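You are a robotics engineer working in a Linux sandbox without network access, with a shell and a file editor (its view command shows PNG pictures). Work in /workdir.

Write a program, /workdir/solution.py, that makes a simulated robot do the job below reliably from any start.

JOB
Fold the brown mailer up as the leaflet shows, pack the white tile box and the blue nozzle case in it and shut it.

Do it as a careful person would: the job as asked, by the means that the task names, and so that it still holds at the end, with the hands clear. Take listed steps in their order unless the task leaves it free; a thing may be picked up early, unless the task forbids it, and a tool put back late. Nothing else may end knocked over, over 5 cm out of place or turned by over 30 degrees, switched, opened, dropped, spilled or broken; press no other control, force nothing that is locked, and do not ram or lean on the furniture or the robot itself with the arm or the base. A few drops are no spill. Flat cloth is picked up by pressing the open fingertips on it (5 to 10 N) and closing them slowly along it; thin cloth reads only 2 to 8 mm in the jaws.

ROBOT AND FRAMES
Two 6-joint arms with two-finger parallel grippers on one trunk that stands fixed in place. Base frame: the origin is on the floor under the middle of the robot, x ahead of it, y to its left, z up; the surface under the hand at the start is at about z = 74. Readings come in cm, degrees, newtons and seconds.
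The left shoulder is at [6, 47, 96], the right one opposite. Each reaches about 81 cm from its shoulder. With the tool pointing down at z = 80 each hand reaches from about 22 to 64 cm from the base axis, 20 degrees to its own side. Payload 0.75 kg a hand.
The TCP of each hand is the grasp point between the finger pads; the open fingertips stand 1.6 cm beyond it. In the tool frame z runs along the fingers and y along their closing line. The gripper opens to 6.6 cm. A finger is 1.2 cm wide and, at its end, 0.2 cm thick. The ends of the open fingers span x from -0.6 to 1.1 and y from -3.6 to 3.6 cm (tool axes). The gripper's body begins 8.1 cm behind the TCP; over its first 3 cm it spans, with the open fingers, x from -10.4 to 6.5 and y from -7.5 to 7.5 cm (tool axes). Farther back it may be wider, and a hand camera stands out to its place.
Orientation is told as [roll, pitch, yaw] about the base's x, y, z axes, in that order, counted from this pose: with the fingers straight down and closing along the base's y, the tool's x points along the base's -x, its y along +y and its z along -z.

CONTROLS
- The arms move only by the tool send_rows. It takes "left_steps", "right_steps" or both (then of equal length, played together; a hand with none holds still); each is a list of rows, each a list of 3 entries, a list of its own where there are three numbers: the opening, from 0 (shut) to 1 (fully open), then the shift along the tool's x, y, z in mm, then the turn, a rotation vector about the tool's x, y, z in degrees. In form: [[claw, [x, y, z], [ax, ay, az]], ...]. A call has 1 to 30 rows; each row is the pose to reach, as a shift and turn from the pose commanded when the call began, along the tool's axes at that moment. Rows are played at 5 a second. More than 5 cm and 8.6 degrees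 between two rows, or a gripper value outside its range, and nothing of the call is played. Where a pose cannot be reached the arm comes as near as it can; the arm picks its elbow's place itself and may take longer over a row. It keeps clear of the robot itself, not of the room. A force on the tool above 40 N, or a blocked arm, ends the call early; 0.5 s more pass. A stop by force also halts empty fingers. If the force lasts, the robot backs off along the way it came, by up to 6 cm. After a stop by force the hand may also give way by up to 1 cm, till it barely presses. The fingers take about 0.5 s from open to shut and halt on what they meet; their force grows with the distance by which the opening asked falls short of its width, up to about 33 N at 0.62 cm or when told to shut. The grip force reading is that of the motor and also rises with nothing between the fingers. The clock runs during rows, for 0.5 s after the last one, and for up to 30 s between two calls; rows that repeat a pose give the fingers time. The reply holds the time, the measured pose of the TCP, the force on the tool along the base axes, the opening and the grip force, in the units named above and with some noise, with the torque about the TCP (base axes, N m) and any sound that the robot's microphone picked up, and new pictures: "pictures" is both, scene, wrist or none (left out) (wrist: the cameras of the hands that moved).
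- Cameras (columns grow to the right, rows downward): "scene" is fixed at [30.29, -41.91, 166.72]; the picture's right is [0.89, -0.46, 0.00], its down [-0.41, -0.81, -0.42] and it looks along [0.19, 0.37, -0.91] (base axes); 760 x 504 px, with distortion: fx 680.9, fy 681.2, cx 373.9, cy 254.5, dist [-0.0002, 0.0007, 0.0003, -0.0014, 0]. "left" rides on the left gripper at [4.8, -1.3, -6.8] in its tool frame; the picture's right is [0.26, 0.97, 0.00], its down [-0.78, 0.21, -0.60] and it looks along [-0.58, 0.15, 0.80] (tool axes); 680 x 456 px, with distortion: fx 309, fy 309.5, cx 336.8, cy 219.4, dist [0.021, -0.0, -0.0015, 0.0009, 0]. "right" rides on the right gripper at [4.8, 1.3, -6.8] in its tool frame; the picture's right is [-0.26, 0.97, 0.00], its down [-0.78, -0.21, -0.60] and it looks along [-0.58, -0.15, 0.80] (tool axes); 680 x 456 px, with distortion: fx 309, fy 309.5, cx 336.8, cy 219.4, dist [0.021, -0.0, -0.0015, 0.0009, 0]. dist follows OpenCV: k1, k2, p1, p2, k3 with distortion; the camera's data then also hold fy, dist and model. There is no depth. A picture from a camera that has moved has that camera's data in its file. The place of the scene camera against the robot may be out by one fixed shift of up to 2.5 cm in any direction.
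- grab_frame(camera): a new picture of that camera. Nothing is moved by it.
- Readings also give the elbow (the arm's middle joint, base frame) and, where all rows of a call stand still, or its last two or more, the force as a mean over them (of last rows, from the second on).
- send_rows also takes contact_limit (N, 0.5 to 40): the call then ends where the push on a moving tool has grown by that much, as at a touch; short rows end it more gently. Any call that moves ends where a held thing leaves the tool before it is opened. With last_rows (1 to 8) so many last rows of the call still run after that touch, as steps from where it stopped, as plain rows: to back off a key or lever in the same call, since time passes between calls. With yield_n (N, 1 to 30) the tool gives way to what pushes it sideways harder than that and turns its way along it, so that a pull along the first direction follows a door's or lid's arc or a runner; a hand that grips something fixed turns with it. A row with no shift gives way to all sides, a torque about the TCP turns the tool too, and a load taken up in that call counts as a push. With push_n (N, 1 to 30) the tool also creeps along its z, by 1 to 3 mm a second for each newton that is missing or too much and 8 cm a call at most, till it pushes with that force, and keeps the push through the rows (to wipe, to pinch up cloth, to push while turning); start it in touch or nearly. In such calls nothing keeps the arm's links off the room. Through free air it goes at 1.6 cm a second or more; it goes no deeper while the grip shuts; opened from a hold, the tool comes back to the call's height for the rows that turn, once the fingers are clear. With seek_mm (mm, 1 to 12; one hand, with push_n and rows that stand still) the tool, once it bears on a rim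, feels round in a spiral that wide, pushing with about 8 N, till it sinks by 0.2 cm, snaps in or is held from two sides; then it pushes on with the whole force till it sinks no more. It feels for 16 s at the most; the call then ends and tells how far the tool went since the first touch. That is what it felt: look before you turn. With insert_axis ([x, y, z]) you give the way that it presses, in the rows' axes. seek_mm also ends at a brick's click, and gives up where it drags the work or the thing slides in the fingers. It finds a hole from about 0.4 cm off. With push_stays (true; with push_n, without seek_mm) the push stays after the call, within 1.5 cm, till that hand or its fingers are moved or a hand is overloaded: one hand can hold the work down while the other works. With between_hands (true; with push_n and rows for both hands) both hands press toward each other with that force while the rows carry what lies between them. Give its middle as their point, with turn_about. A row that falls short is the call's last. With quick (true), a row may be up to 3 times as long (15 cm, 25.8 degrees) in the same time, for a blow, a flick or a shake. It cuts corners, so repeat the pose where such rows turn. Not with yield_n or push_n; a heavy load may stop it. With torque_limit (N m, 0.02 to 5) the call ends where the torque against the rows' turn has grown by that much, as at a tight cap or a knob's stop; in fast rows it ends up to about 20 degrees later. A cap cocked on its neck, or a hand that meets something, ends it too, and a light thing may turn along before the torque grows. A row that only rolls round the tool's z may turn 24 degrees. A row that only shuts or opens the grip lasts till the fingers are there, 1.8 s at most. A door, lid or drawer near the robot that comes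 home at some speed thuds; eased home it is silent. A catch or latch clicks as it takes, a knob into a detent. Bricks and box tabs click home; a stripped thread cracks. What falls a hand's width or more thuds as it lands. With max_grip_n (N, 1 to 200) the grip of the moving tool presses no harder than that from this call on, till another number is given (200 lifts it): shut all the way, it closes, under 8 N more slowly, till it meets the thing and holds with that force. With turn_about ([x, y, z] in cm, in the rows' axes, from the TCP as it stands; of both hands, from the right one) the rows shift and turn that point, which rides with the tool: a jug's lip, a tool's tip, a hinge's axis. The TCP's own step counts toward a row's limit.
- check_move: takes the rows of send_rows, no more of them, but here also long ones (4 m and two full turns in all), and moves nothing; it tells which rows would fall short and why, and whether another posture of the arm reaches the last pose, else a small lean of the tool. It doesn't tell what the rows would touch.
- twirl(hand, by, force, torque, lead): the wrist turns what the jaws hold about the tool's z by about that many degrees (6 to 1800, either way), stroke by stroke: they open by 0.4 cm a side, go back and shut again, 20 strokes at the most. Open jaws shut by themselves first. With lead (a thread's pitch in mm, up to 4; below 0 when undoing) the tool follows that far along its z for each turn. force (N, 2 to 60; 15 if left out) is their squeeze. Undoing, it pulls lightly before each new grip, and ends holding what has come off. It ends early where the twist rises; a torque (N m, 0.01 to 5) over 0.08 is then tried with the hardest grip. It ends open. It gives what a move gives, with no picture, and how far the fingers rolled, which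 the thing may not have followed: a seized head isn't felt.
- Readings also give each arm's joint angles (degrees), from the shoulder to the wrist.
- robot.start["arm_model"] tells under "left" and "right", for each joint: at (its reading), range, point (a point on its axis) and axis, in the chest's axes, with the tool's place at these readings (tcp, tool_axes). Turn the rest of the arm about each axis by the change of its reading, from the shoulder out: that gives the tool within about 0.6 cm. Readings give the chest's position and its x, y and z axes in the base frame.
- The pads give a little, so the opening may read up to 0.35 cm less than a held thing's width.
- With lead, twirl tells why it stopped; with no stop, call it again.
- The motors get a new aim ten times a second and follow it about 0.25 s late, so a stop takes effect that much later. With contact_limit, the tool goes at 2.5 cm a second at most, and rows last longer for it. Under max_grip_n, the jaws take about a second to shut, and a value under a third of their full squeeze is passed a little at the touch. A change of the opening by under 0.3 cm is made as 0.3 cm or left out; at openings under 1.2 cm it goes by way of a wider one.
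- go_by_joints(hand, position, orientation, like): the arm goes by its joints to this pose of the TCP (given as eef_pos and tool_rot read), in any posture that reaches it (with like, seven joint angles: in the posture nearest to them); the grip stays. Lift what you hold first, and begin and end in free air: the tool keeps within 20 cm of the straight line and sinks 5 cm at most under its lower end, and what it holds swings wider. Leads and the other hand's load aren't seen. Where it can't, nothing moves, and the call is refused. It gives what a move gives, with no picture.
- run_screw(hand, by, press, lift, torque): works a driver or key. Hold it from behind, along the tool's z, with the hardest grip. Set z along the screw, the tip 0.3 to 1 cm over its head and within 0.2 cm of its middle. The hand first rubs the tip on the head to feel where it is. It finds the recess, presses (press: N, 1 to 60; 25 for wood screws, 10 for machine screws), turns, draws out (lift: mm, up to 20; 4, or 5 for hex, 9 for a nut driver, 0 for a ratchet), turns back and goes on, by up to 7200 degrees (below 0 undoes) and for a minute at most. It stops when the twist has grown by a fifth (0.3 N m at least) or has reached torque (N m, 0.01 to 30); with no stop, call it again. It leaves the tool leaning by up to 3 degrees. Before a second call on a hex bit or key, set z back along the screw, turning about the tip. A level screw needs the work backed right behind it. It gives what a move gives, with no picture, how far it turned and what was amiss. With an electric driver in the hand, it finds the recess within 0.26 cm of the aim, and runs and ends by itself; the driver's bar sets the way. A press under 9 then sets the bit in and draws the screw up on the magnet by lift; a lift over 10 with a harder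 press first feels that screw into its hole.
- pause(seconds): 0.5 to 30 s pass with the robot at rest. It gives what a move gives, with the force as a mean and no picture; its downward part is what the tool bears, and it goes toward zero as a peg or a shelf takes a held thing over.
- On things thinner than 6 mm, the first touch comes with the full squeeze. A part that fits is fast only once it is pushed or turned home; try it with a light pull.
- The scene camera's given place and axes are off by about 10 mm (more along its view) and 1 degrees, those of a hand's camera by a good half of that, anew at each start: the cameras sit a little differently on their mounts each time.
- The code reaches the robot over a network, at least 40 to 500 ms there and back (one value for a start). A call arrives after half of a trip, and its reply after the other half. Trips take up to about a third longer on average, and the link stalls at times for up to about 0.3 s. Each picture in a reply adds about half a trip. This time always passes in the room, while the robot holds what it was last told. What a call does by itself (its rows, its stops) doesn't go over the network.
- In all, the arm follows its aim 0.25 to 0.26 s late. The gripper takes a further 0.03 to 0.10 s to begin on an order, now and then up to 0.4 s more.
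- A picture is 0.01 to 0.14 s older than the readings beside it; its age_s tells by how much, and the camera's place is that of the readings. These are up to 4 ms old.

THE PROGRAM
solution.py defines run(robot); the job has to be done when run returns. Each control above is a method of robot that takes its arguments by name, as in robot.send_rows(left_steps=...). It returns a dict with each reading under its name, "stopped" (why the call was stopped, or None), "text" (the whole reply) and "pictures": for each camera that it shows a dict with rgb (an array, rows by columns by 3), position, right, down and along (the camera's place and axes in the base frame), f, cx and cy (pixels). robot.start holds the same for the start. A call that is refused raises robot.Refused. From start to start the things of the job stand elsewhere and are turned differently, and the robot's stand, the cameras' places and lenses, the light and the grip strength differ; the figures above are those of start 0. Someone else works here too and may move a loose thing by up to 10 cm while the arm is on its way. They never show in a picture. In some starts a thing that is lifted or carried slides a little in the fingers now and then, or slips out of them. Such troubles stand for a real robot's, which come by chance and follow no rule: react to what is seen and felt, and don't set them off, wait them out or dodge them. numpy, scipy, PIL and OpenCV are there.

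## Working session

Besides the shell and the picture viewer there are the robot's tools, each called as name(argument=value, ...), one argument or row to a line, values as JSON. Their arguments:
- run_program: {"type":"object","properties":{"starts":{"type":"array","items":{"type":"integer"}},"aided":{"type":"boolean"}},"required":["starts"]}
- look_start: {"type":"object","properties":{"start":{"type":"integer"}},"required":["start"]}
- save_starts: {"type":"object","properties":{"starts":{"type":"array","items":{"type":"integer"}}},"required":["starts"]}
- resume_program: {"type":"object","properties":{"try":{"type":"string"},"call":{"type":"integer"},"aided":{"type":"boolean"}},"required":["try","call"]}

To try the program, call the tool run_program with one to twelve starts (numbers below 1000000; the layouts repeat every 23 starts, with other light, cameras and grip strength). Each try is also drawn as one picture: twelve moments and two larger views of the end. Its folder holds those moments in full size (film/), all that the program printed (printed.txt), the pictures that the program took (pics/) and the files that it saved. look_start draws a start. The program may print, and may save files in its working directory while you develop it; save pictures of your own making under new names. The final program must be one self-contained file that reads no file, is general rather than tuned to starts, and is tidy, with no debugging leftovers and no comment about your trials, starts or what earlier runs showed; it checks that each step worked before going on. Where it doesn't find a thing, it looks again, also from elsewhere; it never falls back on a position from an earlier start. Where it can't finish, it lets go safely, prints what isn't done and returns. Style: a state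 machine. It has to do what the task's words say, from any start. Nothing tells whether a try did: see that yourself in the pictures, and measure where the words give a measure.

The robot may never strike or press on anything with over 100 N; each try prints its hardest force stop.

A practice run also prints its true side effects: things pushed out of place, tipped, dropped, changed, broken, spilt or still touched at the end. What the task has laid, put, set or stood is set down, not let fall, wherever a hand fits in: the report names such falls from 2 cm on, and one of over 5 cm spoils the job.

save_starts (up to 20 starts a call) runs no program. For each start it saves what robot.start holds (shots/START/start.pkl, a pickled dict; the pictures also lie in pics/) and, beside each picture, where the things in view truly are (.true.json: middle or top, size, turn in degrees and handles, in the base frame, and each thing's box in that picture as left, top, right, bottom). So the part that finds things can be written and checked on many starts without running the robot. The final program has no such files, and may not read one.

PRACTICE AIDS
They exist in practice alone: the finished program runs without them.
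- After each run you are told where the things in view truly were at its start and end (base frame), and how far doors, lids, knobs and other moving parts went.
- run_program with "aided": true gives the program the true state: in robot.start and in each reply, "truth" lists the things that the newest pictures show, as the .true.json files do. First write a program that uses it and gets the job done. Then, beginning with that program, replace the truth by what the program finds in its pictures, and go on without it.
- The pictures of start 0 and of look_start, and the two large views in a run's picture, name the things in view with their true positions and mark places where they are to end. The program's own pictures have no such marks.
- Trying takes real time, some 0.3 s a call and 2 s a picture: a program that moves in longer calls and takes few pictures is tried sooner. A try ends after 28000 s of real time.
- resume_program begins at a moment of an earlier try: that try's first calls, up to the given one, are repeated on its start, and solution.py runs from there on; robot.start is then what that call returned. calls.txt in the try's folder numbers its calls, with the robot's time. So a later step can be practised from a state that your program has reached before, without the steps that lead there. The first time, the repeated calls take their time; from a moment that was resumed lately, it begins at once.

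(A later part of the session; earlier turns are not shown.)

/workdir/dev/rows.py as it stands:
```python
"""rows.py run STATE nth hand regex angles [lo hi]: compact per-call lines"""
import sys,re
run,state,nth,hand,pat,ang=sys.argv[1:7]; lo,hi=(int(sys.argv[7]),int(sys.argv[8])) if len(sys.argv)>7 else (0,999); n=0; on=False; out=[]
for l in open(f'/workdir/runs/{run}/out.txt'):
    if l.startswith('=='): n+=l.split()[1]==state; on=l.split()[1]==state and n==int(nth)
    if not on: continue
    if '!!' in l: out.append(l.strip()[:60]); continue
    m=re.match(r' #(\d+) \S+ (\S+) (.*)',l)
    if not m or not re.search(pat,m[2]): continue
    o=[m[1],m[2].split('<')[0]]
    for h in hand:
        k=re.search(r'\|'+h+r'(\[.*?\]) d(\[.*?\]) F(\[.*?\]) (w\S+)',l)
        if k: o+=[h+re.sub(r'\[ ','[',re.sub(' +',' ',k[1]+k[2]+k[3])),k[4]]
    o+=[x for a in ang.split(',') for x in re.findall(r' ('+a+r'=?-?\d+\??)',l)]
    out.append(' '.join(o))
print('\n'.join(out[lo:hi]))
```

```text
start 13: the program crashed; ended at 661 s after 398 calls; force stops 0; side effects: lab mailer front is still touched; lab mailer left inner is still touched; picture: runs/057_start13/film.png
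truly, at the start (base frame, cm): brown mailer middle [35.6, -4.4, 74.1], turned -115.0 degrees; white tile box middle [42.1, 24.3, 74.8], turned -64.0 degrees; brown mailer inside top [36.0, -4.5, 74.3], turned -115.0 degrees; blue nozzle case middle [51.2, -26.1, 74.9], turned -97.0 degrees; brown mailer right outer wall middle [30.8, -14.7, 74.1], turned to -0.0 degrees (shut 90.0, open 0.0); brown mailer right wall top middle [29.3, -17.7, 74.1], turned to -0.0 degrees (shut 90.0, open 0.0); brown mailer right back ear middle [38.2, -16.6, 74.1], turned to 0.0 degrees (shut 90.0, open 0.0); brown mailer right front ear middle [24.5, -10.2, 74.1], turned to -0.0 degrees (shut 90.0, open 0.0); brown mailer right inner wall middle [27.9, -20.7, 74.1], turned to -0.0 degrees (shut 90.0, open 0.0); brown mailer back wall middle [42.6, -7.7, 74.1], turned to -0.0 degrees (shut 90.0, open 0.0); brown mailer left front ear middle [33.1, 7.9, 74.1], turned to -0.0 degrees (shut 90.0, open 0.0); brown mailer front wall middle [28.7, -1.1, 74.1], turned to 0.0 degrees (shut 90.0, open 0.0); brown mailer right lid wing middle [45.3, -19.4, 74.1], turned to 0.0 degrees (shut 90.0, open 0.0); brown mailer left outer wall middle [40.5, 5.9, 74.1], turned to -0.0 degrees (shut 90.0, open 0.0); brown mailer lid middle [49.4, -10.9, 74.1], turned to -0.0 degrees (shut 90.0, open 0.0); brown mailer left wall top middle [42.0, 9.0, 74.1], turned to -0.0 degrees (shut 90.0, open 0.0)
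truly, at the end (base frame, cm): brown mailer middle [36.6, -0.8, 74.1], turned -89.0 degrees; white tile box middle [52.8, 34.0, 74.8], turned -25.0 degrees; brown mailer inside top [37.0, -0.8, 74.3], turned -89.0 degrees; blue nozzle case middle [53.0, -33.8, 74.9], turned -155.0 degrees; brown mailer left inner wall middle [36.3, 16.8, 76.8], turned to 6.4 degrees (shut 90.0, open 0.0); brown mailer right front ear middle [33.9, -8.8, 77.2], turned to 90.8 degrees (shut 90.0, open 0.0); brown mailer front wall middle [31.8, -0.9, 77.2], turned to 86.7 degrees (shut 90.0, open 0.0); brown mailer left wall top middle [36.3, 13.8, 75.5], turned to 7.1 degrees (shut 90.0, open 0.0); brown mailer right outer wall middle [36.8, -12.2, 74.2], turned to 0.8 degrees (shut 90.0, open 0.0); brown mailer left outer wall middle [36.4, 10.5, 74.8], turned to 11.5 degrees (shut 90.0, open 0.0); brown mailer right back ear middle [41.3, -9.6, 77.6], turned to 63.7 degrees (shut 90.0, open 0.0); brown mailer right wall top middle [36.8, -15.6, 74.2], turned to 0.8 degrees (shut 90.0, open 0.0); brown mailer back wall middle [42.8, -0.7, 76.8], turned to 59.1 degrees (shut 90.0, open 0.0); brown mailer left back ear middle [41.0, 8.1, 77.6], turned to 64.3 degrees (shut 90.0, open 0.0); brown mailer left front ear middle [33.6, 7.1, 77.2], turned to 91.1 degrees (shut 90.0, open 0.0); brown mailer right inner wall middle [36.9, -18.9, 74.4], turned to 0.3 degrees (shut 90.0, open 0.0)
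truly, parts that move: brown mailer right outer wall turns from 90 (shut) to 0 (open) degrees: -0 at the start, -0 to 8.1 on the way, 0.8 at the end; brown mailer right wall top turns from 90 (shut) to 0 (open) degrees: -0 at the start, -0 to 3.2 on the way, 0.8 at the end; brown mailer right back ear turns from 90 (shut) to 0 (open) degrees: 0 at the start, -43.8 to 127.1 on the way, 63.7 at the end; brown mailer right front ear turns from 90 (shut) to 0 (open) degrees: -0 at the start, -0 to 172 on the way, 90.8 at the end; brown mailer right inner wall turns from 90 (shut) to 0 (open) degrees: -0 at the start, -0 to 0.4 on the way, 0.3 at the end; brown mailer back wall turns from 90 (shut) to 0 (open) degrees: -0 at the start, -0 to 149.5 on the way, 59.1 at the end; brown mailer left front ear turns from 90 (shut) to 0 (open) degrees: -0 at the start, -0 to 172 on the way, 91.1 at the end; brown mailer front wall turns from 90 (shut) to 0 (open) degrees: 0 at the start, 0 to 131.8 on the way, 86.7 at the end
Traceback (most recent call last):
  File "solution.py", line 3, in run
    def run(robot): lab_run(robot)
                    ~~~~~~~^^^^^^^
  File "/workdir/dev/lab.py", line 121, in lab_run
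    g.run()
    ~~~~~^^
  File "/workdir/src/f_job.py", line 77, in run
    self.state = steps[self.state]() or order[order.index(self.state) + 1]
                 ~~~~~~~~~~~~~~~~~^^
  File "/workdir/dev/lab.py", line 103, in g
    try: return f()
                ~^^
  File "/workdir/src/f_job.py", line 60, in <lambda>
    State.LEFT_SIDE: lambda: self.fold_side("left"),
                             ~~~~~~~~~~~~~~^^^^^^^^
  File "/workdir/src/f_job.py", line 445, in fold_side
    self.roll_side(hand, outer, top, inner)
    ~~~~~~~~~~~~~~^^^^^^^^^^^^^^^^^^^^^^^^^
  File "/workdir/src/f_job.py", line 474, in roll_side
    for stage in stages[outer >= 15:]:
                 ~~~~~~^^^^^^^^^^^^^^
TypeError: slice indices must be integers or None or have an __index__ method

start 21: the program crashed; ended at 596 s after 305 calls; force stops 0; side effects: lab mailer front is still touched; lab mailer left inner is still touched; picture: runs/057_start21/film.png
truly, at the start (base frame, cm): brown mailer middle [38.8, -25.5, 74.1], turned -75.0 degrees; white tile box middle [54.4, 12.9, 74.8], turned -83.0 degrees; brown mailer inside top [39.2, -25.4, 74.3], turned -75.0 degrees; blue nozzle case middle [50.3, -38.6, 74.9], turned -85.0 degrees; brown mailer right front ear middle [34.1, -37.1, 74.1], turned to -0.0 degrees (shut 90.0, open 0.0); brown mailer front wall middle [31.4, -27.5, 74.1], turned to 0.0 degrees (shut 90.0, open 0.0); brown mailer right outer wall middle [41.7, -36.6, 74.1], turned to -0.0 degrees (shut 90.0, open 0.0); brown mailer right wall top middle [42.6, -39.8, 74.1], turned to -0.0 degrees (shut 90.0, open 0.0); brown mailer right inner wall middle [43.4, -43.0, 74.1], turned to -0.0 degrees (shut 90.0, open 0.0); brown mailer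 left front ear middle [29.0, -17.8, 74.1], turned to -0.0 degrees (shut 90.0, open 0.0); brown mailer right back ear middle [48.7, -33.3, 74.1], turned to 0.0 degrees (shut 90.0, open 0.0); brown mailer back wall middle [46.3, -23.6, 74.1], turned to -0.0 degrees (shut 90.0, open 0.0); brown mailer left outer wall middle [35.9, -14.5, 74.1], turned to -0.0 degrees (shut 90.0, open 0.0); brown mailer left wall top middle [35.1, -11.2, 74.1], turned to -0.0 degrees (shut 90.0, open 0.0); brown mailer left back ear middle [43.6, -13.9, 74.1], turned to 0.0 degrees (shut 90.0, open 0.0); brown mailer left inner wall middle [34.2, -8.0, 74.1], turned to -0.0 degrees (shut 90.0, open 0.0)
truly, at the end (base frame, cm): brown mailer middle [35.2, -0.5, 74.2], turned -91.0 degrees; white tile box middle [54.0, 31.8, 74.8], turned -26.0 degrees; brown mailer inside top [35.6, -0.5, 74.3], turned -91.0 degrees; blue nozzle case middle [55.8, -42.3, 74.9], turned -155.0 degrees; brown mailer left inner wall middle [35.4, 17.0, 77.3], turned to 6.9 degrees (shut 90.0, open 0.0); brown mailer right front ear middle [32.3, -8.4, 77.2], turned to 92.1 degrees (shut 90.0, open 0.0); brown mailer left wall top middle [35.4, 14.0, 75.7], turned to 7.7 degrees (shut 90.0, open 0.0); brown mailer front wall middle [30.4, -0.5, 77.2], turned to 86.5 degrees (shut 90.0, open 0.0); brown mailer left outer wall middle [35.3, 10.8, 74.9], turned to 13.8 degrees (shut 90.0, open 0.0); brown mailer right outer wall middle [35.1, -11.9, 74.2], turned to 0.8 degrees (shut 90.0, open 0.0); brown mailer right back ear middle [39.3, -9.3, 77.6], turned to 70.5 degrees (shut 90.0, open 0.0); brown mailer right wall top middle [35.0, -15.3, 74.2], turned to 0.9 degrees (shut 90.0, open 0.0); brown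 mailer left back ear middle [39.7, 8.5, 77.5], turned to 56.2 degrees (shut 90.0, open 0.0); brown mailer back wall middle [41.2, -0.6, 76.9], turned to 64.4 degrees (shut 90.0, open 0.0); brown mailer left front ear middle [32.5, 7.4, 77.2], turned to 91.5 degrees (shut 90.0, open 0.0); brown mailer right inner wall middle [35.0, -18.6, 74.4], turned to 0.7 degrees (shut 90.0, open 0.0)
truly, parts that move: brown mailer right front ear turns from 90 (shut) to 0 (open) degrees: -0 at the start, -0 to 172 on the way, 92.1 at the end; brown mailer front wall turns from 90 (shut) to 0 (open) degrees: 0 at the start, 0 to 132.2 on the way, 86.5 at the end; brown mailer right outer wall turns from 90 (shut) to 0 (open) degrees: -0 at the start, -0 to 8.5 on the way, 0.8 at the end; brown mailer right wall top turns from 90 (shut) to 0 (open) degrees: -0 at the start, -0 to 2.3 on the way, 0.9 at the end; brown mailer right inner wall turns from 90 (shut) to 0 (open) degrees: -0 at the start, -0 to 0.8 on the way, 0.7 at the end; brown mailer left front ear turns from 90 (shut) to 0 (open) degrees: -0 at the start, -0 to 172 on the way, 91.5 at the end; brown mailer right back ear turns from 90 (shut) to 0 (open) degrees: 0 at the start, -51.8 to 138.1 on the way, 70.5 at the end; brown mailer back wall turns from 90 (shut) to 0 (open) degrees: -0 at the start, -0 to 153.9 on the way, 64.4 at the end
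Traceback (most recent call last):
  File "solution.py", line 3, in run
    def run(robot): lab_run(robot)
                    ~~~~~~~^^^^^^^
  File "/workdir/dev/lab.py", line 121, in lab_run
    g.run()
    ~~~~~^^
  File "/workdir/src/f_job.py", line 77, in run
    self.state = steps[self.state]() or order[order.index(self.state) + 1]
                 ~~~~~~~~~~~~~~~~~^^
  File "/workdir/dev/lab.py", line 103, in g
    try: return f()
                ~^^
  File "/workdir/src/f_job.py", line 60, in <lambda>
    State.LEFT_SIDE: lambda: self.fold_side("left"),
                             ~~~~~~~~~~~~~~^^^^^^^^
  File "/workdir/src/f_job.py", line 445, in fold_side
    self.roll_side(hand, outer, top, inner)
    ~~~~~~~~~~~~~~^^^^^^^^^^^^^^^^^^^^^^^^^
  File "/workdir/src/f_job.py", line 474, in roll_side
    for stage in stages[outer >= 15:]:
                 ~~~~~~^^^^^^^^^^^^^^
TypeError: slice indices must be integers or None or have an __index__ method
```

```bash
cd /workdir; for d in runs/057_*; do echo "### $d"; grep '^TROUBLE\|^== END\|^== [A-Z_]*EARS\|^== LEFT_SIDE\|^== BACK\|^== FRONT' $d/out.txt | cut -c1-190 | uniq -c; done
```

```text
### runs/057_start0
      1 == FRONT #90 144s 20:26 
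      1 == BACK #119 200s 20:29 F=87
      1 == RIGHT_EARS #149 252s 20:32 rBE=-27 F=68? B=77? L=-47 lBE=-28 lW=17
      1 TROUBLE an ear still stands out at ['<lambda>:58', 'fold_ears:398']
      1 == RIGHT_EARS #187 324s 20:37 rFE=92 rBE=-25 F=68? B=75? L=-48 lBE=-25 lW=17
      1 TROUBLE an ear still stands out at ['<lambda>:58', 'fold_ears:398']
      1 == RIGHT_EARS #224 391s 20:42 rFE=92 rBE=-24 F=68? B=74? L=-48 lBE=-24 lW=17
      1 TROUBLE an ear still stands out at ['<lambda>:58', 'fold_ears:398']
      1 == RIGHT_EARS #258 454s 20:47 rFE=92 rBE=-25 F=68? B=76? L=-48 lBE=-24 lW=17
      1 TROUBLE an ear still stands out at ['<lambda>:58', 'fold_ears:398']
      1 == RIGHT_EARS #295 520s 20:52 rFE=92 rBE=-25 F=68? B=74? L=-48 lBE=-24 lW=17
      1 TROUBLE an ear still stands out at ['<lambda>:58', 'fold_ears:398']
      1 == END #330 589.2s RIGHT_EARS tries {'RIGHT_EARS': 5} rFE=92 rBE=-24 F=68? B=75? L=-48? lBE=-23 lW=17 cpu 46 rss 303 20:56
### runs/057_start1
      1 == FRONT #118 156s 20:25 
      1 TROUBLE a move was cut short (out of reach) at ['<lambda>:56', 'raise_front:256', 'pry:290', 'settle:322', 'play:304']
      1 == FRONT #132 181s 20:26 
      1 TROUBLE a move was cut short (out of reach) at ['<lambda>:56', 'raise_front:256', 'pry:289', 'go:280', 'play:304']
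      1 == FRONT #144 200s 20:27 
      1 == BACK #175 248s 20:30 F=87
      1 TROUBLE a move was cut short (stopped in row 1 (right hand): the force on the tool passed its limit at 40 N (the readings are from after the stop); the commanded pose is now the measured one
      1 == BACK #195 282s 20:32 lW=10 F=66?
      1 TROUBLE a move was cut short (stopped in row 1 (left hand): the arm was blocked; the commanded pose is now the measured one) at ['<lambda>:57', 'raise_back:357', 'follow:380', 'go:280', 'pla
      1 == BACK #233 342s 20:36 lW=16 B=25? F=67
      1 TROUBLE a move was cut short (stopped in row 4 (left hand): the arm was blocked; the commanded pose is now the measured one) at ['<lambda>:57', 'raise_back:357', 'follow:380', 'go:280', 'pla
      1 == BACK #253 378s 20:38 lW=7 B=25 F=66
      1 == RIGHT_EARS #290 446s 20:43 lBE=-11 lW=19 B=72? F=66? rBE=-11 L=-44
      1 == LEFT_EARS #306 478s 20:45 lBE=-9 lW=19 B=66 F=87 rBE=51 rFE=91 L=-44
      1 == LEFT_SIDE #324 514s 20:49 lBE=64 lFE=90 lW=19 B=61 F=89 rBE=51 rFE=91 L=-45
      1 == END #332 526.8s LEFT_SIDE tries {'FRONT': 3, 'BACK': 4} lP=6 lI=6 lO=12 lBE=64 lFE=90 lW=19? B=61 F=86 rBE=51 rFE=91 L=-45? cpu 36 rss 302 20:50
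### runs/057_start10
      1 == FRONT #118 184s 20:26 
      1 == BACK #149 243s 20:30 F=87
      1 == RIGHT_EARS #178 296s 20:33 F=67? rBE=-15 lBE=-15 B=74? L=-49 lW=16
      1 == LEFT_EARS #194 331s 20:35 F=88 rBE=63 lBE=-14 B=65 rFE=93 L=-49 lW=16
      1 == LEFT_SIDE #215 375s 20:38 lFE=91 F=88 rBE=63 lBE=60 B=64 rFE=93 L=-49 lW=16
      1 == END #220 385.6s LEFT_SIDE tries {} lFE=91 lO=10 lP=7 F=87 lI=6 rBE=63 lBE=60 B=64 rFE=93 L=-49? lW=16? cpu 24 rss 302 20:39
### runs/057_start13
      1 == FRONT #114 160s 20:25 
      1 == BACK #143 213s 20:28 F=86
      1 == RIGHT_EARS #173 263s 20:31 rBE=-20 B=76? F=67? L=-47 lBE=-20 lW=17
      1 TROUBLE an ear still stands out at ['<lambda>:58', 'fold_ears:398']
      1 == RIGHT_EARS #211 331s 20:36 rBE=-19 rFE=92 B=73? F=67? L=-48 lBE=-18 lW=17
      1 == LEFT_EARS #233 369s 20:39 rBE=64 rFE=91 B=69 F=87 L=-48 lBE=-18 lW=17
      1 TROUBLE an ear still stands out at ['<lambda>:59', 'fold_ears:398']
      1 == LEFT_EARS #273 443s 20:44 rBE=64 rFE=91 B=73? lFE=91 F=67? L=-48? lBE=-19 lW=17
      1 TROUBLE an ear still stands out at ['<lambda>:59', 'fold_ears:398']
      1 == LEFT_EARS #310 505s 20:49 rBE=64 rFE=91 B=72? lFE=91 F=67? L=-48 lBE=-19 lW=17
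      1 TROUBLE an ear still stands out at ['<lambda>:59', 'fold_ears:398']
      1 == LEFT_EARS #344 564s 20:53 rBE=64 rFE=91 B=74? lFE=91 F=67? L=-48 lBE=-20 lW=17
      1 TROUBLE an ear still stands out at ['<lambda>:59', 'fold_ears:398']
      1 == LEFT_EARS #381 627s 20:57 rBE=64 rFE=91 B=73? lFE=91 F=67? L=-48 lBE=-20 lW=17
      1 == LEFT_SIDE #393 651s 20:58 rBE=64 rFE=91 B=58 lFE=91 F=91 L=-48 lBE=64 lW=17
      1 == END #398 660.9s LEFT_SIDE tries {'RIGHT_EARS': 2, 'LEFT_EARS': 5} rBE=64 rFE=91 B=59 lFE=91 F=87 lO=12 L=-48? lP=7 lI=6 lBE=64 lW=17? cpu 50 rss 302 20:58
### runs/057_start14
      1 == FRONT #117 179s 20:26 
      1 == BACK #143 230s 20:29 F=86
      1 == RIGHT_EARS #172 283s 20:32 lBE=-20 F=68? lW=16 B=75? rBE=-20 L=-50
      1 TROUBLE an ear still stands out at ['<lambda>:58', 'fold_ears:398']
      1 == RIGHT_EARS #210 355s 20:37 rFE=92 lBE=-19 F=68? lW=16 B=72? rBE=-19 L=-50
      1 == LEFT_EARS #232 396s 20:40 rFE=92 lBE=-19 F=86 lW=16 B=69 rBE=66 L=-50
      1 == LEFT_SIDE #250 435s 20:43 rFE=92 lBE=61 F=90 lW=16 B=60 rBE=66 lFE=90 L=-50
      1 == END #258 449.9s LEFT_SIDE tries {'RIGHT_EARS': 2} rFE=92 lBE=61 F=87 lO=10 lP=6 lW=16? lI=6 B=61 rBE=66 lFE=90 L=-50? cpu 30 rss 302 20:44
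### runs/057_start15
      1 == FRONT #130 204s 20:28 
      1 == BACK #158 257s 20:31 F=88
      1 == RIGHT_EARS #187 308s 20:34 L=-47 rBE=-28 B=76? lW=16 lBE=-30 F=68?
      1 TROUBLE an ear still stands out at ['<lambda>:58', 'fold_ears:398']
      1 == RIGHT_EARS #225 380s 20:38 L=-48 rBE=-26 B=74? lW=16 lBE=-26 rFE=92 F=68?
      1 TROUBLE an ear still stands out at ['<lambda>:58', 'fold_ears:398']
      1 == RIGHT_EARS #262 446s 20:43 L=-48 rBE=-26 B=74? lW=16 lBE=-25 rFE=92 F=68?
      1 TROUBLE an ear still stands out at ['<lambda>:58', 'fold_ears:398']
      1 == RIGHT_EARS #296 508s 20:47 L=-49 rBE=-26 B=75? lW=16 lBE=-25 rFE=92 F=68?
      1 TROUBLE an ear still stands out at ['<lambda>:58', 'fold_ears:398']
      1 == RIGHT_EARS #333 574s 20:51 L=-49 rBE=-26 B=74? lW=16 lBE=-24 rFE=92 F=68?
      1 TROUBLE an ear still stands out at ['<lambda>:58', 'fold_ears:398']
      1 == END #371 645.1s RIGHT_EARS tries {'RIGHT_EARS': 5} L=-49? rBE=-25 B=74? lW=16 lBE=-23 rFE=92 F=68? cpu 50 rss 302 20:55
### runs/057_start2
      1 == FRONT #88 140s 20:25 
      1 == BACK #118 196s 20:28 F=87
      1 == RIGHT_EARS #148 248s 20:31 rBE=-26 lBE=-27 F=67? B=77? L=-48 lW=17
      1 TROUBLE an ear still stands out at ['<lambda>:58', 'fold_ears:398']
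      1 == RIGHT_EARS #186 321s 20:36 rBE=-25 rFE=93 lBE=-25 F=68? B=75? L=-48 lW=17
      1 TROUBLE an ear still stands out at ['<lambda>:58', 'fold_ears:398']
      1 == RIGHT_EARS #223 387s 20:41 rBE=-23 rFE=93 lBE=-24 F=68? B=74? L=-48 lW=17
      1 == LEFT_EARS #242 425s 20:43 rBE=70 rFE=93 lBE=-23 F=91 B=72 L=-48 lW=17
      1 TROUBLE an ear still stands out at ['<lambda>:59', 'fold_ears:398']
      1 == LEFT_EARS #285 505s 20:49 lFE=91 rBE=70 rFE=93 lBE=-24 F=68? B=74? L=-48 lW=17
      1 TROUBLE an ear still stands out at ['<lambda>:59', 'fold_ears:398']
      1 == LEFT_EARS #319 567s 20:54 lFE=91 rBE=70 rFE=93 lBE=-24 F=68? B=75? L=-48 lW=17
      1 TROUBLE an ear still stands out at ['<lambda>:59', 'fold_ears:398']
      1 == LEFT_EARS #356 633s 20:57 lFE=91 rBE=70 rFE=93 lBE=-25 F=68? B=75? L=-48 lW=17
      1 TROUBLE an ear still stands out at ['<lambda>:59', 'fold_ears:398']
      1 == LEFT_EARS #390 696s 21:00 lFE=91 rBE=70 rFE=93 lBE=-26 F=68? B=76? L=-48 lW=17
      1 TROUBLE an ear still stands out at ['<lambda>:59', 'fold_ears:398']
      1 == END #428 768.1s LEFT_EARS tries {'RIGHT_EARS': 3, 'LEFT_EARS': 5} lFE=91 rBE=70 rFE=93 lBE=-24 F=68? B=75? L=-48? lW=17 cpu 57 rss 302 21:02
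### runs/057_start20
      1 == FRONT #114 174s 20:27 
      1 == BACK #142 229s 20:30 F=86
      1 == RIGHT_EARS #172 281s 20:33 rBE=-26 lBE=-27 B=78? lW=17 L=-49 F=68?
      1 TROUBLE an ear still stands out at ['<lambda>:58', 'fold_ears:398']
      1 == RIGHT_EARS #210 352s 20:39 rBE=-25 rFE=92 lBE=-24 B=76? lW=17 L=-50 F=68?
      1 == LEFT_EARS #225 380s 20:40 rBE=65 rFE=92 lBE=-24 B=72 lW=17 L=-50 F=86
      1 TROUBLE an ear still stands out at ['<lambda>:59', 'fold_ears:398']
      1 == LEFT_EARS #265 458s 20:46 rBE=65 rFE=91 lBE=-23 B=75? lW=17 L=-50 F=68? lFE=92
      1 TROUBLE an ear still stands out at ['<lambda>:59', 'fold_ears:398']
      1 == LEFT_EARS #302 524s 20:51 rBE=65 rFE=91 lBE=-24 B=75? lW=17 L=-50 F=68? lFE=92
      1 TROUBLE an ear still stands out at ['<lambda>:59', 'fold_ears:398']
      1 == LEFT_EARS #336 587s 20:55 rBE=65 rFE=91 lBE=-25 B=76? lW=17 L=-50 F=68? lFE=92
      1 TROUBLE an ear still stands out at ['<lambda>:59', 'fold_ears:398']
      1 == LEFT_EARS #373 653s 20:58 rBE=65 rFE=91 lBE=-24 B=74? lW=17 L=-50 F=68? lFE=92
      1 TROUBLE an ear still stands out at ['<lambda>:59', 'fold_ears:398']
      1 == END #408 721.8s LEFT_EARS tries {'RIGHT_EARS': 2, 'LEFT_EARS': 5} rBE=65 rFE=91 lBE=-25 B=76? lW=17 L=-50? F=68? lFE=92 cpu 55 rss 301 21:01
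### runs/057_start21
      1 == FRONT #114 203s 20:27 
      1 == BACK #153 281s 20:31 F=87
      1 == RIGHT_EARS #182 337s 20:35 F=68? rBE=-30 B=78? lBE=-31 lW=17 L=-46
      1 TROUBLE an ear still stands out at ['<lambda>:58', 'fold_ears:398']
      1 == RIGHT_EARS #223 421s 20:40 rFE=92 F=68? rBE=-28 B=76? lBE=-27 lW=17 L=-48
      1 TROUBLE an ear still stands out at ['<lambda>:58', 'fold_ears:398']
      1 == RIGHT_EARS #260 495s 20:45 rFE=92 F=68? rBE=-27 B=75? lBE=-25 lW=17 L=-49
      1 == LEFT_EARS #279 537s 20:48 rFE=92 F=90 rBE=71 B=72 lBE=-24 lW=17 L=-50
      1 == LEFT_SIDE #300 583s 20:51 rFE=92 F=88 lFE=92 rBE=70 B=64 lBE=56 lW=17 L=-50
      1 == END #305 595.6s LEFT_SIDE tries {'CLEAR': 2, 'CENTRE': 2, 'RIGHT_EARS': 3} rFE=92 F=87 lFE=92 rBE=70 B=64 lO=14 lP=8 lBE=56 lI=7 lW=17? L=-50? cpu 36 rss 302 20:52
### runs/057_start7
      1 == FRONT #114 155s 20:26 
      1 == BACK #144 206s 20:29 F=86
      1 == RIGHT_EARS #174 255s 20:31 rBE=-24 lBE=-24 F=67? L=-47 B=76? lW=16
      1 TROUBLE an ear still stands out at ['<lambda>:58', 'fold_ears:398']
      1 == RIGHT_EARS #212 321s 20:36 rBE=-22 lBE=-22 F=68? L=-48 rFE=92 B=73? lW=16
      1 == LEFT_EARS #227 347s 20:38 rBE=65 lBE=-22 F=86 L=-48 rFE=92 B=70 lW=16
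      1 TROUBLE an ear still stands out at ['<lambda>:59', 'fold_ears:398']
      1 == LEFT_EARS #267 417s 20:43 rBE=65 lFE=90 lBE=-21 F=68? L=-48 rFE=92 B=72? lW=16
      1 == LEFT_SIDE #279 440s 20:44 rBE=65 lFE=90 lBE=64 F=91 L=-48 rFE=92 B=59 lW=16
      1 == END #284 449.8s LEFT_SIDE tries {'RIGHT_EARS': 2, 'LEFT_EARS': 2} rBE=65 lO=10 lFE=90 lP=7 lBE=64 lI=6 F=87 L=-48? rFE=92 B=60 lW=16? cpu 33 rss 301 20:45
### runs/057_start8
      1 == FRONT #108 140s 20:26 
      1 == BACK #137 190s 20:28 F=86
      1 == RIGHT_EARS #167 237s 20:31 lBE=-19 rBE=-19 lW=17 B=75? F=68? L=-48
      1 == LEFT_EARS #183 268s 20:33 lBE=-19 rBE=67 lW=17 rFE=91 B=70 F=89 L=-48
      1 == LEFT_SIDE #201 304s 20:35 lBE=60 rBE=67 lW=17 rFE=91 B=62 F=90 lFE=90 L=-48
      1 == END #206 313.0s LEFT_SIDE tries {} lBE=60 rBE=67 lW=17? lP=7 lI=6 lO=10 rFE=91 B=62 F=88 lFE=90 L=-48? cpu 22 rss 301 20:36
### runs/057_start9
      1 == FRONT #89 155s 20:25 
      1 == BACK #118 216s 20:29 F=88
      1 == RIGHT_EARS #148 272s 20:32 rBE=-28 F=68? lBE=-29 B=80? L=-48 lW=17
      1 TROUBLE an ear still stands out at ['<lambda>:58', 'fold_ears:398']
      1 == RIGHT_EARS #186 350s 20:38 rBE=-26 F=69? lBE=-26 rFE=93 B=76? L=-49 lW=17
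      1 TROUBLE an ear still stands out at ['<lambda>:58', 'fold_ears:398']
      1 == RIGHT_EARS #223 423s 20:43 rBE=-26 F=69? lBE=-26 rFE=93 B=75? L=-50 lW=17
      1 TROUBLE an ear still stands out at ['<lambda>:58', 'fold_ears:398']
      1 == RIGHT_EARS #257 491s 20:48 rBE=-27 F=69? lBE=-26 rFE=93 B=77? L=-50 lW=17
      1 TROUBLE an ear still stands out at ['<lambda>:58', 'fold_ears:398']
      1 == RIGHT_EARS #294 563s 20:54 rBE=-27 F=69? lBE=-26 rFE=93 B=76? L=-50 lW=17
      1 TROUBLE an ear still stands out at ['<lambda>:58', 'fold_ears:398']
      1 == END #329 636.7s RIGHT_EARS tries {'RIGHT_EARS': 5} rBE=-26 F=69? lBE=-26 rFE=93 B=76? L=-50? lW=17 cpu 44 rss 302 20:58
```

```bash
cd /workdir; for s in 0 10 8 21; do echo "## $s"; python3 dev/rows.py 057_start$s BACK 1 l 'follow|raise_back:36' 'B,rBE,L' | tail -7; done; python3 dev/rows.py 057_start0 RIGHT_EARS 1 r 'fold_back' 'B,rBE,L,rW' 0 6; grep LOOK runs/057_start0/out.txt | sed -n '8,16p' | cut -c1-200
```

```text
## 0
140 follow:380 l[1. 8.6 7. ][0.7 0.1 1.1][0 6 20] w0.22 B=144 rBE=-18 L=-90
141 follow:380 l[0.8 8.6 6.6][0.5 0.1 0.8][-2 6 21] w0.22 B=148 rBE=-29 L=-94
142 follow:380 l[0.6 8.6 6.2][0.2 0.1 0.4][0 4 19] w0.18 B=152 rBE=-45 L=-98
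143 raise_back:360 l[8.1 8.4 8.8][-0.1 -0.2 0.2][-10 4 5] w2.66 B=78 rBE=-27 L=-48
144 raise_back:361 l[6.3 13.2 10.6][-0.3 -0.1 0.3][9 -5 -9] w2.66 B=78 rBE=-27 L=-47
145 raise_back:362 B=77 rBE=-27 L=-47
146 inspect:131 l[3.1 14.4 19.2][0.1 0.2 0.3][-1 1 -5] w6.59 B=77? rBE=-27 L=-47
## 10
169 follow:380 l[1.7 9.6 7.8][-0.3 0.5 -0.3][4 7 12] w0.2 B=138 L=-89
170 follow:380 l[1.1 9.6 7.2][0.7 0.5 0.7][2 6 20] w0.25 B=145 rBE=-21 L=-93
171 follow:380 l[0.9 9.6 6.9][0.5 0.4 0.5][0 7 17] w0.25 B=148 rBE=-31 L=-97
172 raise_back:360 l[8. 9.3 9. ][-0.5 0. -0.2][-8 5 4] w2.6 B=79 rBE=-15 L=-51
173 raise_back:361 l[5.9 13.2 10.2][-0.8 -0.2 -0.1][9 -5 -9] w2.6 B=75 rBE=-15 L=-49
174 raise_back:362 B=74 rBE=-15 L=-49
175 inspect:131 l[3. 15. 18.6][0.2 0.9 -0.4][-1 1 -6] w6.6 B=74? rBE=-15 L=-49
## 8
158 follow:380 l[1. 8.9 7. ][0.6 0.1 0.9][2 2 19] w0.24 B=145 rBE=-20 L=-89
159 follow:380 l[0.9 8.9 6.7][0.5 0.1 0.6][0 2 15] w0.24 B=148 rBE=-29 L=-93
160 follow:380 l[0.6 8.8 6.5][0.3 0.1 0.4][1 2 16] w0.22 B=150 rBE=-38 L=-94
161 raise_back:360 l[8.2 8.8 8.9][-0.1 0. 0. ][-9 5 5] w2.59 B=77 rBE=-19 L=-48
162 raise_back:361 l[6.4 13.3 10.6][-0.2 -0.1 0.3][7 -5 -9] w2.59 B=76 rBE=-19 L=-48
163 raise_back:362 B=75 rBE=-19 L=-48
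164 inspect:131 l[3.1 14.1 19.2][0.2 0.2 0.1][-1 0 -6] w6.6 B=75? rBE=-19 L=-48
## 21
173 follow:380 l[1.7 8.7 7.3][-0.5 0.1 -0.5][2 5 16] w0.23 B=140 rBE=-9 L=-89
174 follow:380 l[1.1 8.7 6.7][0.6 0.1 0.6][-2 5 23] w0.3 B=148 rBE=-30 L=-94
175 follow:380 l[0.8 8.7 6.1][0.3 0.1 -0. ][-1 4 17] w0.3 B=154 rBE=-52 L=-101
176 raise_back:360 l[9.1 9. 9. ][0.7 0.3 0.1][-7 5 6] w2.6 B=79 rBE=-30 L=-46
177 raise_back:361 l[7.4 13.6 10.3][0.8 0.2 0.1][9 -5 -9] w2.6 B=79 rBE=-30 L=-46
178 raise_back:362 B=78 rBE=-30 L=-46
179 inspect:131 l[3. 13.7 19.4][0.2 -0.3 0.2][0 0 -5] w6.6 B=78? rBE=-30 L=-46
155 fold_back_ear:410 r[7.9 -13.9 4.6][0.5 0.1 0.2][1 0 4] w0.0 B=75 rBE=-27 L=-48?
156 fold_back_ear:411 r[8.1 -10.9 2.2][0.7 -0.1 0.2][-8 -6 5] w0.0 B=75 rBE=-48 L=-48?
157 fold_back_ear:413 r[3.8 -6.1 3.7][0.7 0.4 0.3][-6 -7 6] w0.0 B=76 rBE=-29 L=-48
158 fold_back_ear:416 r[4.2 -13.1 5.1][0.6 0.4 0.4][7 6 -10] w0.0 B=76 rBE=-29 L=-48?
166 fold_back_ear:410 r[8. -13.8 4.4][0.5 0.2 0.1][0 0 3] w0.0 B=75 rBE=-27 L=-48?
167 fold_back_ear:411 r[8.1 -10.8 2. ][0.7 0.1 0.2][-6 -6 6] w0.0 B=75 rBE=-48 L=-48?
LOOK #107 p45 raise_front:265 r err[-0.4 -0. ] 0 mis[0, 0] F=7/7 (0.2s)
LOOK #127 p47 raise_back:337  err[-0.3  0.1] 0 tilt2 mis[0] F=64/68 B=4/2 L=1/1 lW=7/3 (0.1s)
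LOOK #149 p48 inspect:132<raise_back:365 lr err[-0.3 -0.1] -1 mis[4, 3, 4] F=68 B=77 L=-48/-47 lBE=0/-28! lW=18/17 rBE=-0/-27! (0.9s)
LOOK #151 p51 take_wall:174<fold_ears:389  err[-0.3 -0.1] -1 mis[3] F=68/68 B=77/77 L=-47/-47 lBE=0/-28! lW=18/17 rBE=-0/-27! (0.1s)
LOOK #165 p52 inspect:132<fold_ears:395 r err[-0.3  0. ] -0 mis[2, 2] F=88/88 B=75/75 L=-48/-48 lBE=0/-27! lW=19/17 rFE=81/92! rBE=-28 (0.9s)
LOOK #172 p54 inspect:132<fold_ears:395 r err[-0.3 -0. ] -1 mis[2, 2] F=88/88 B=76/76 L=-48/-48 lBE=0/-27! lW=19/17 rFE=81/92! rBE=-30 (0.8s)
LOOK #179 p56 inspect:132<fold_ears:395 r err[-0.3 -0. ] -1 mis[2, 2] F=88/88 B=76/76 L=-48/-48 lBE=0/-27! lW=19/17 rFE=81/92! rBE=-28 (0.7s)
LOOK #187 p58 inspect:132<let_go:100 lr err[-0.3 -0.1] -0 mis[3, 2, 3] F=68 B=75 L=-48/-48 lBE=0/-25! lW=17/17 rFE=97/92 rBE=-26/-25 (1.7s)
LOOK #189 p61 take_wall:174<fold_ears:389  err[-0.3 -0. ] -0 mis[3] F=68/68 B=75/75 L=-48/-48 lBE=0/-25! lW=18/17 rFE=97/92 rBE=-26/-25 (0.1s)
```

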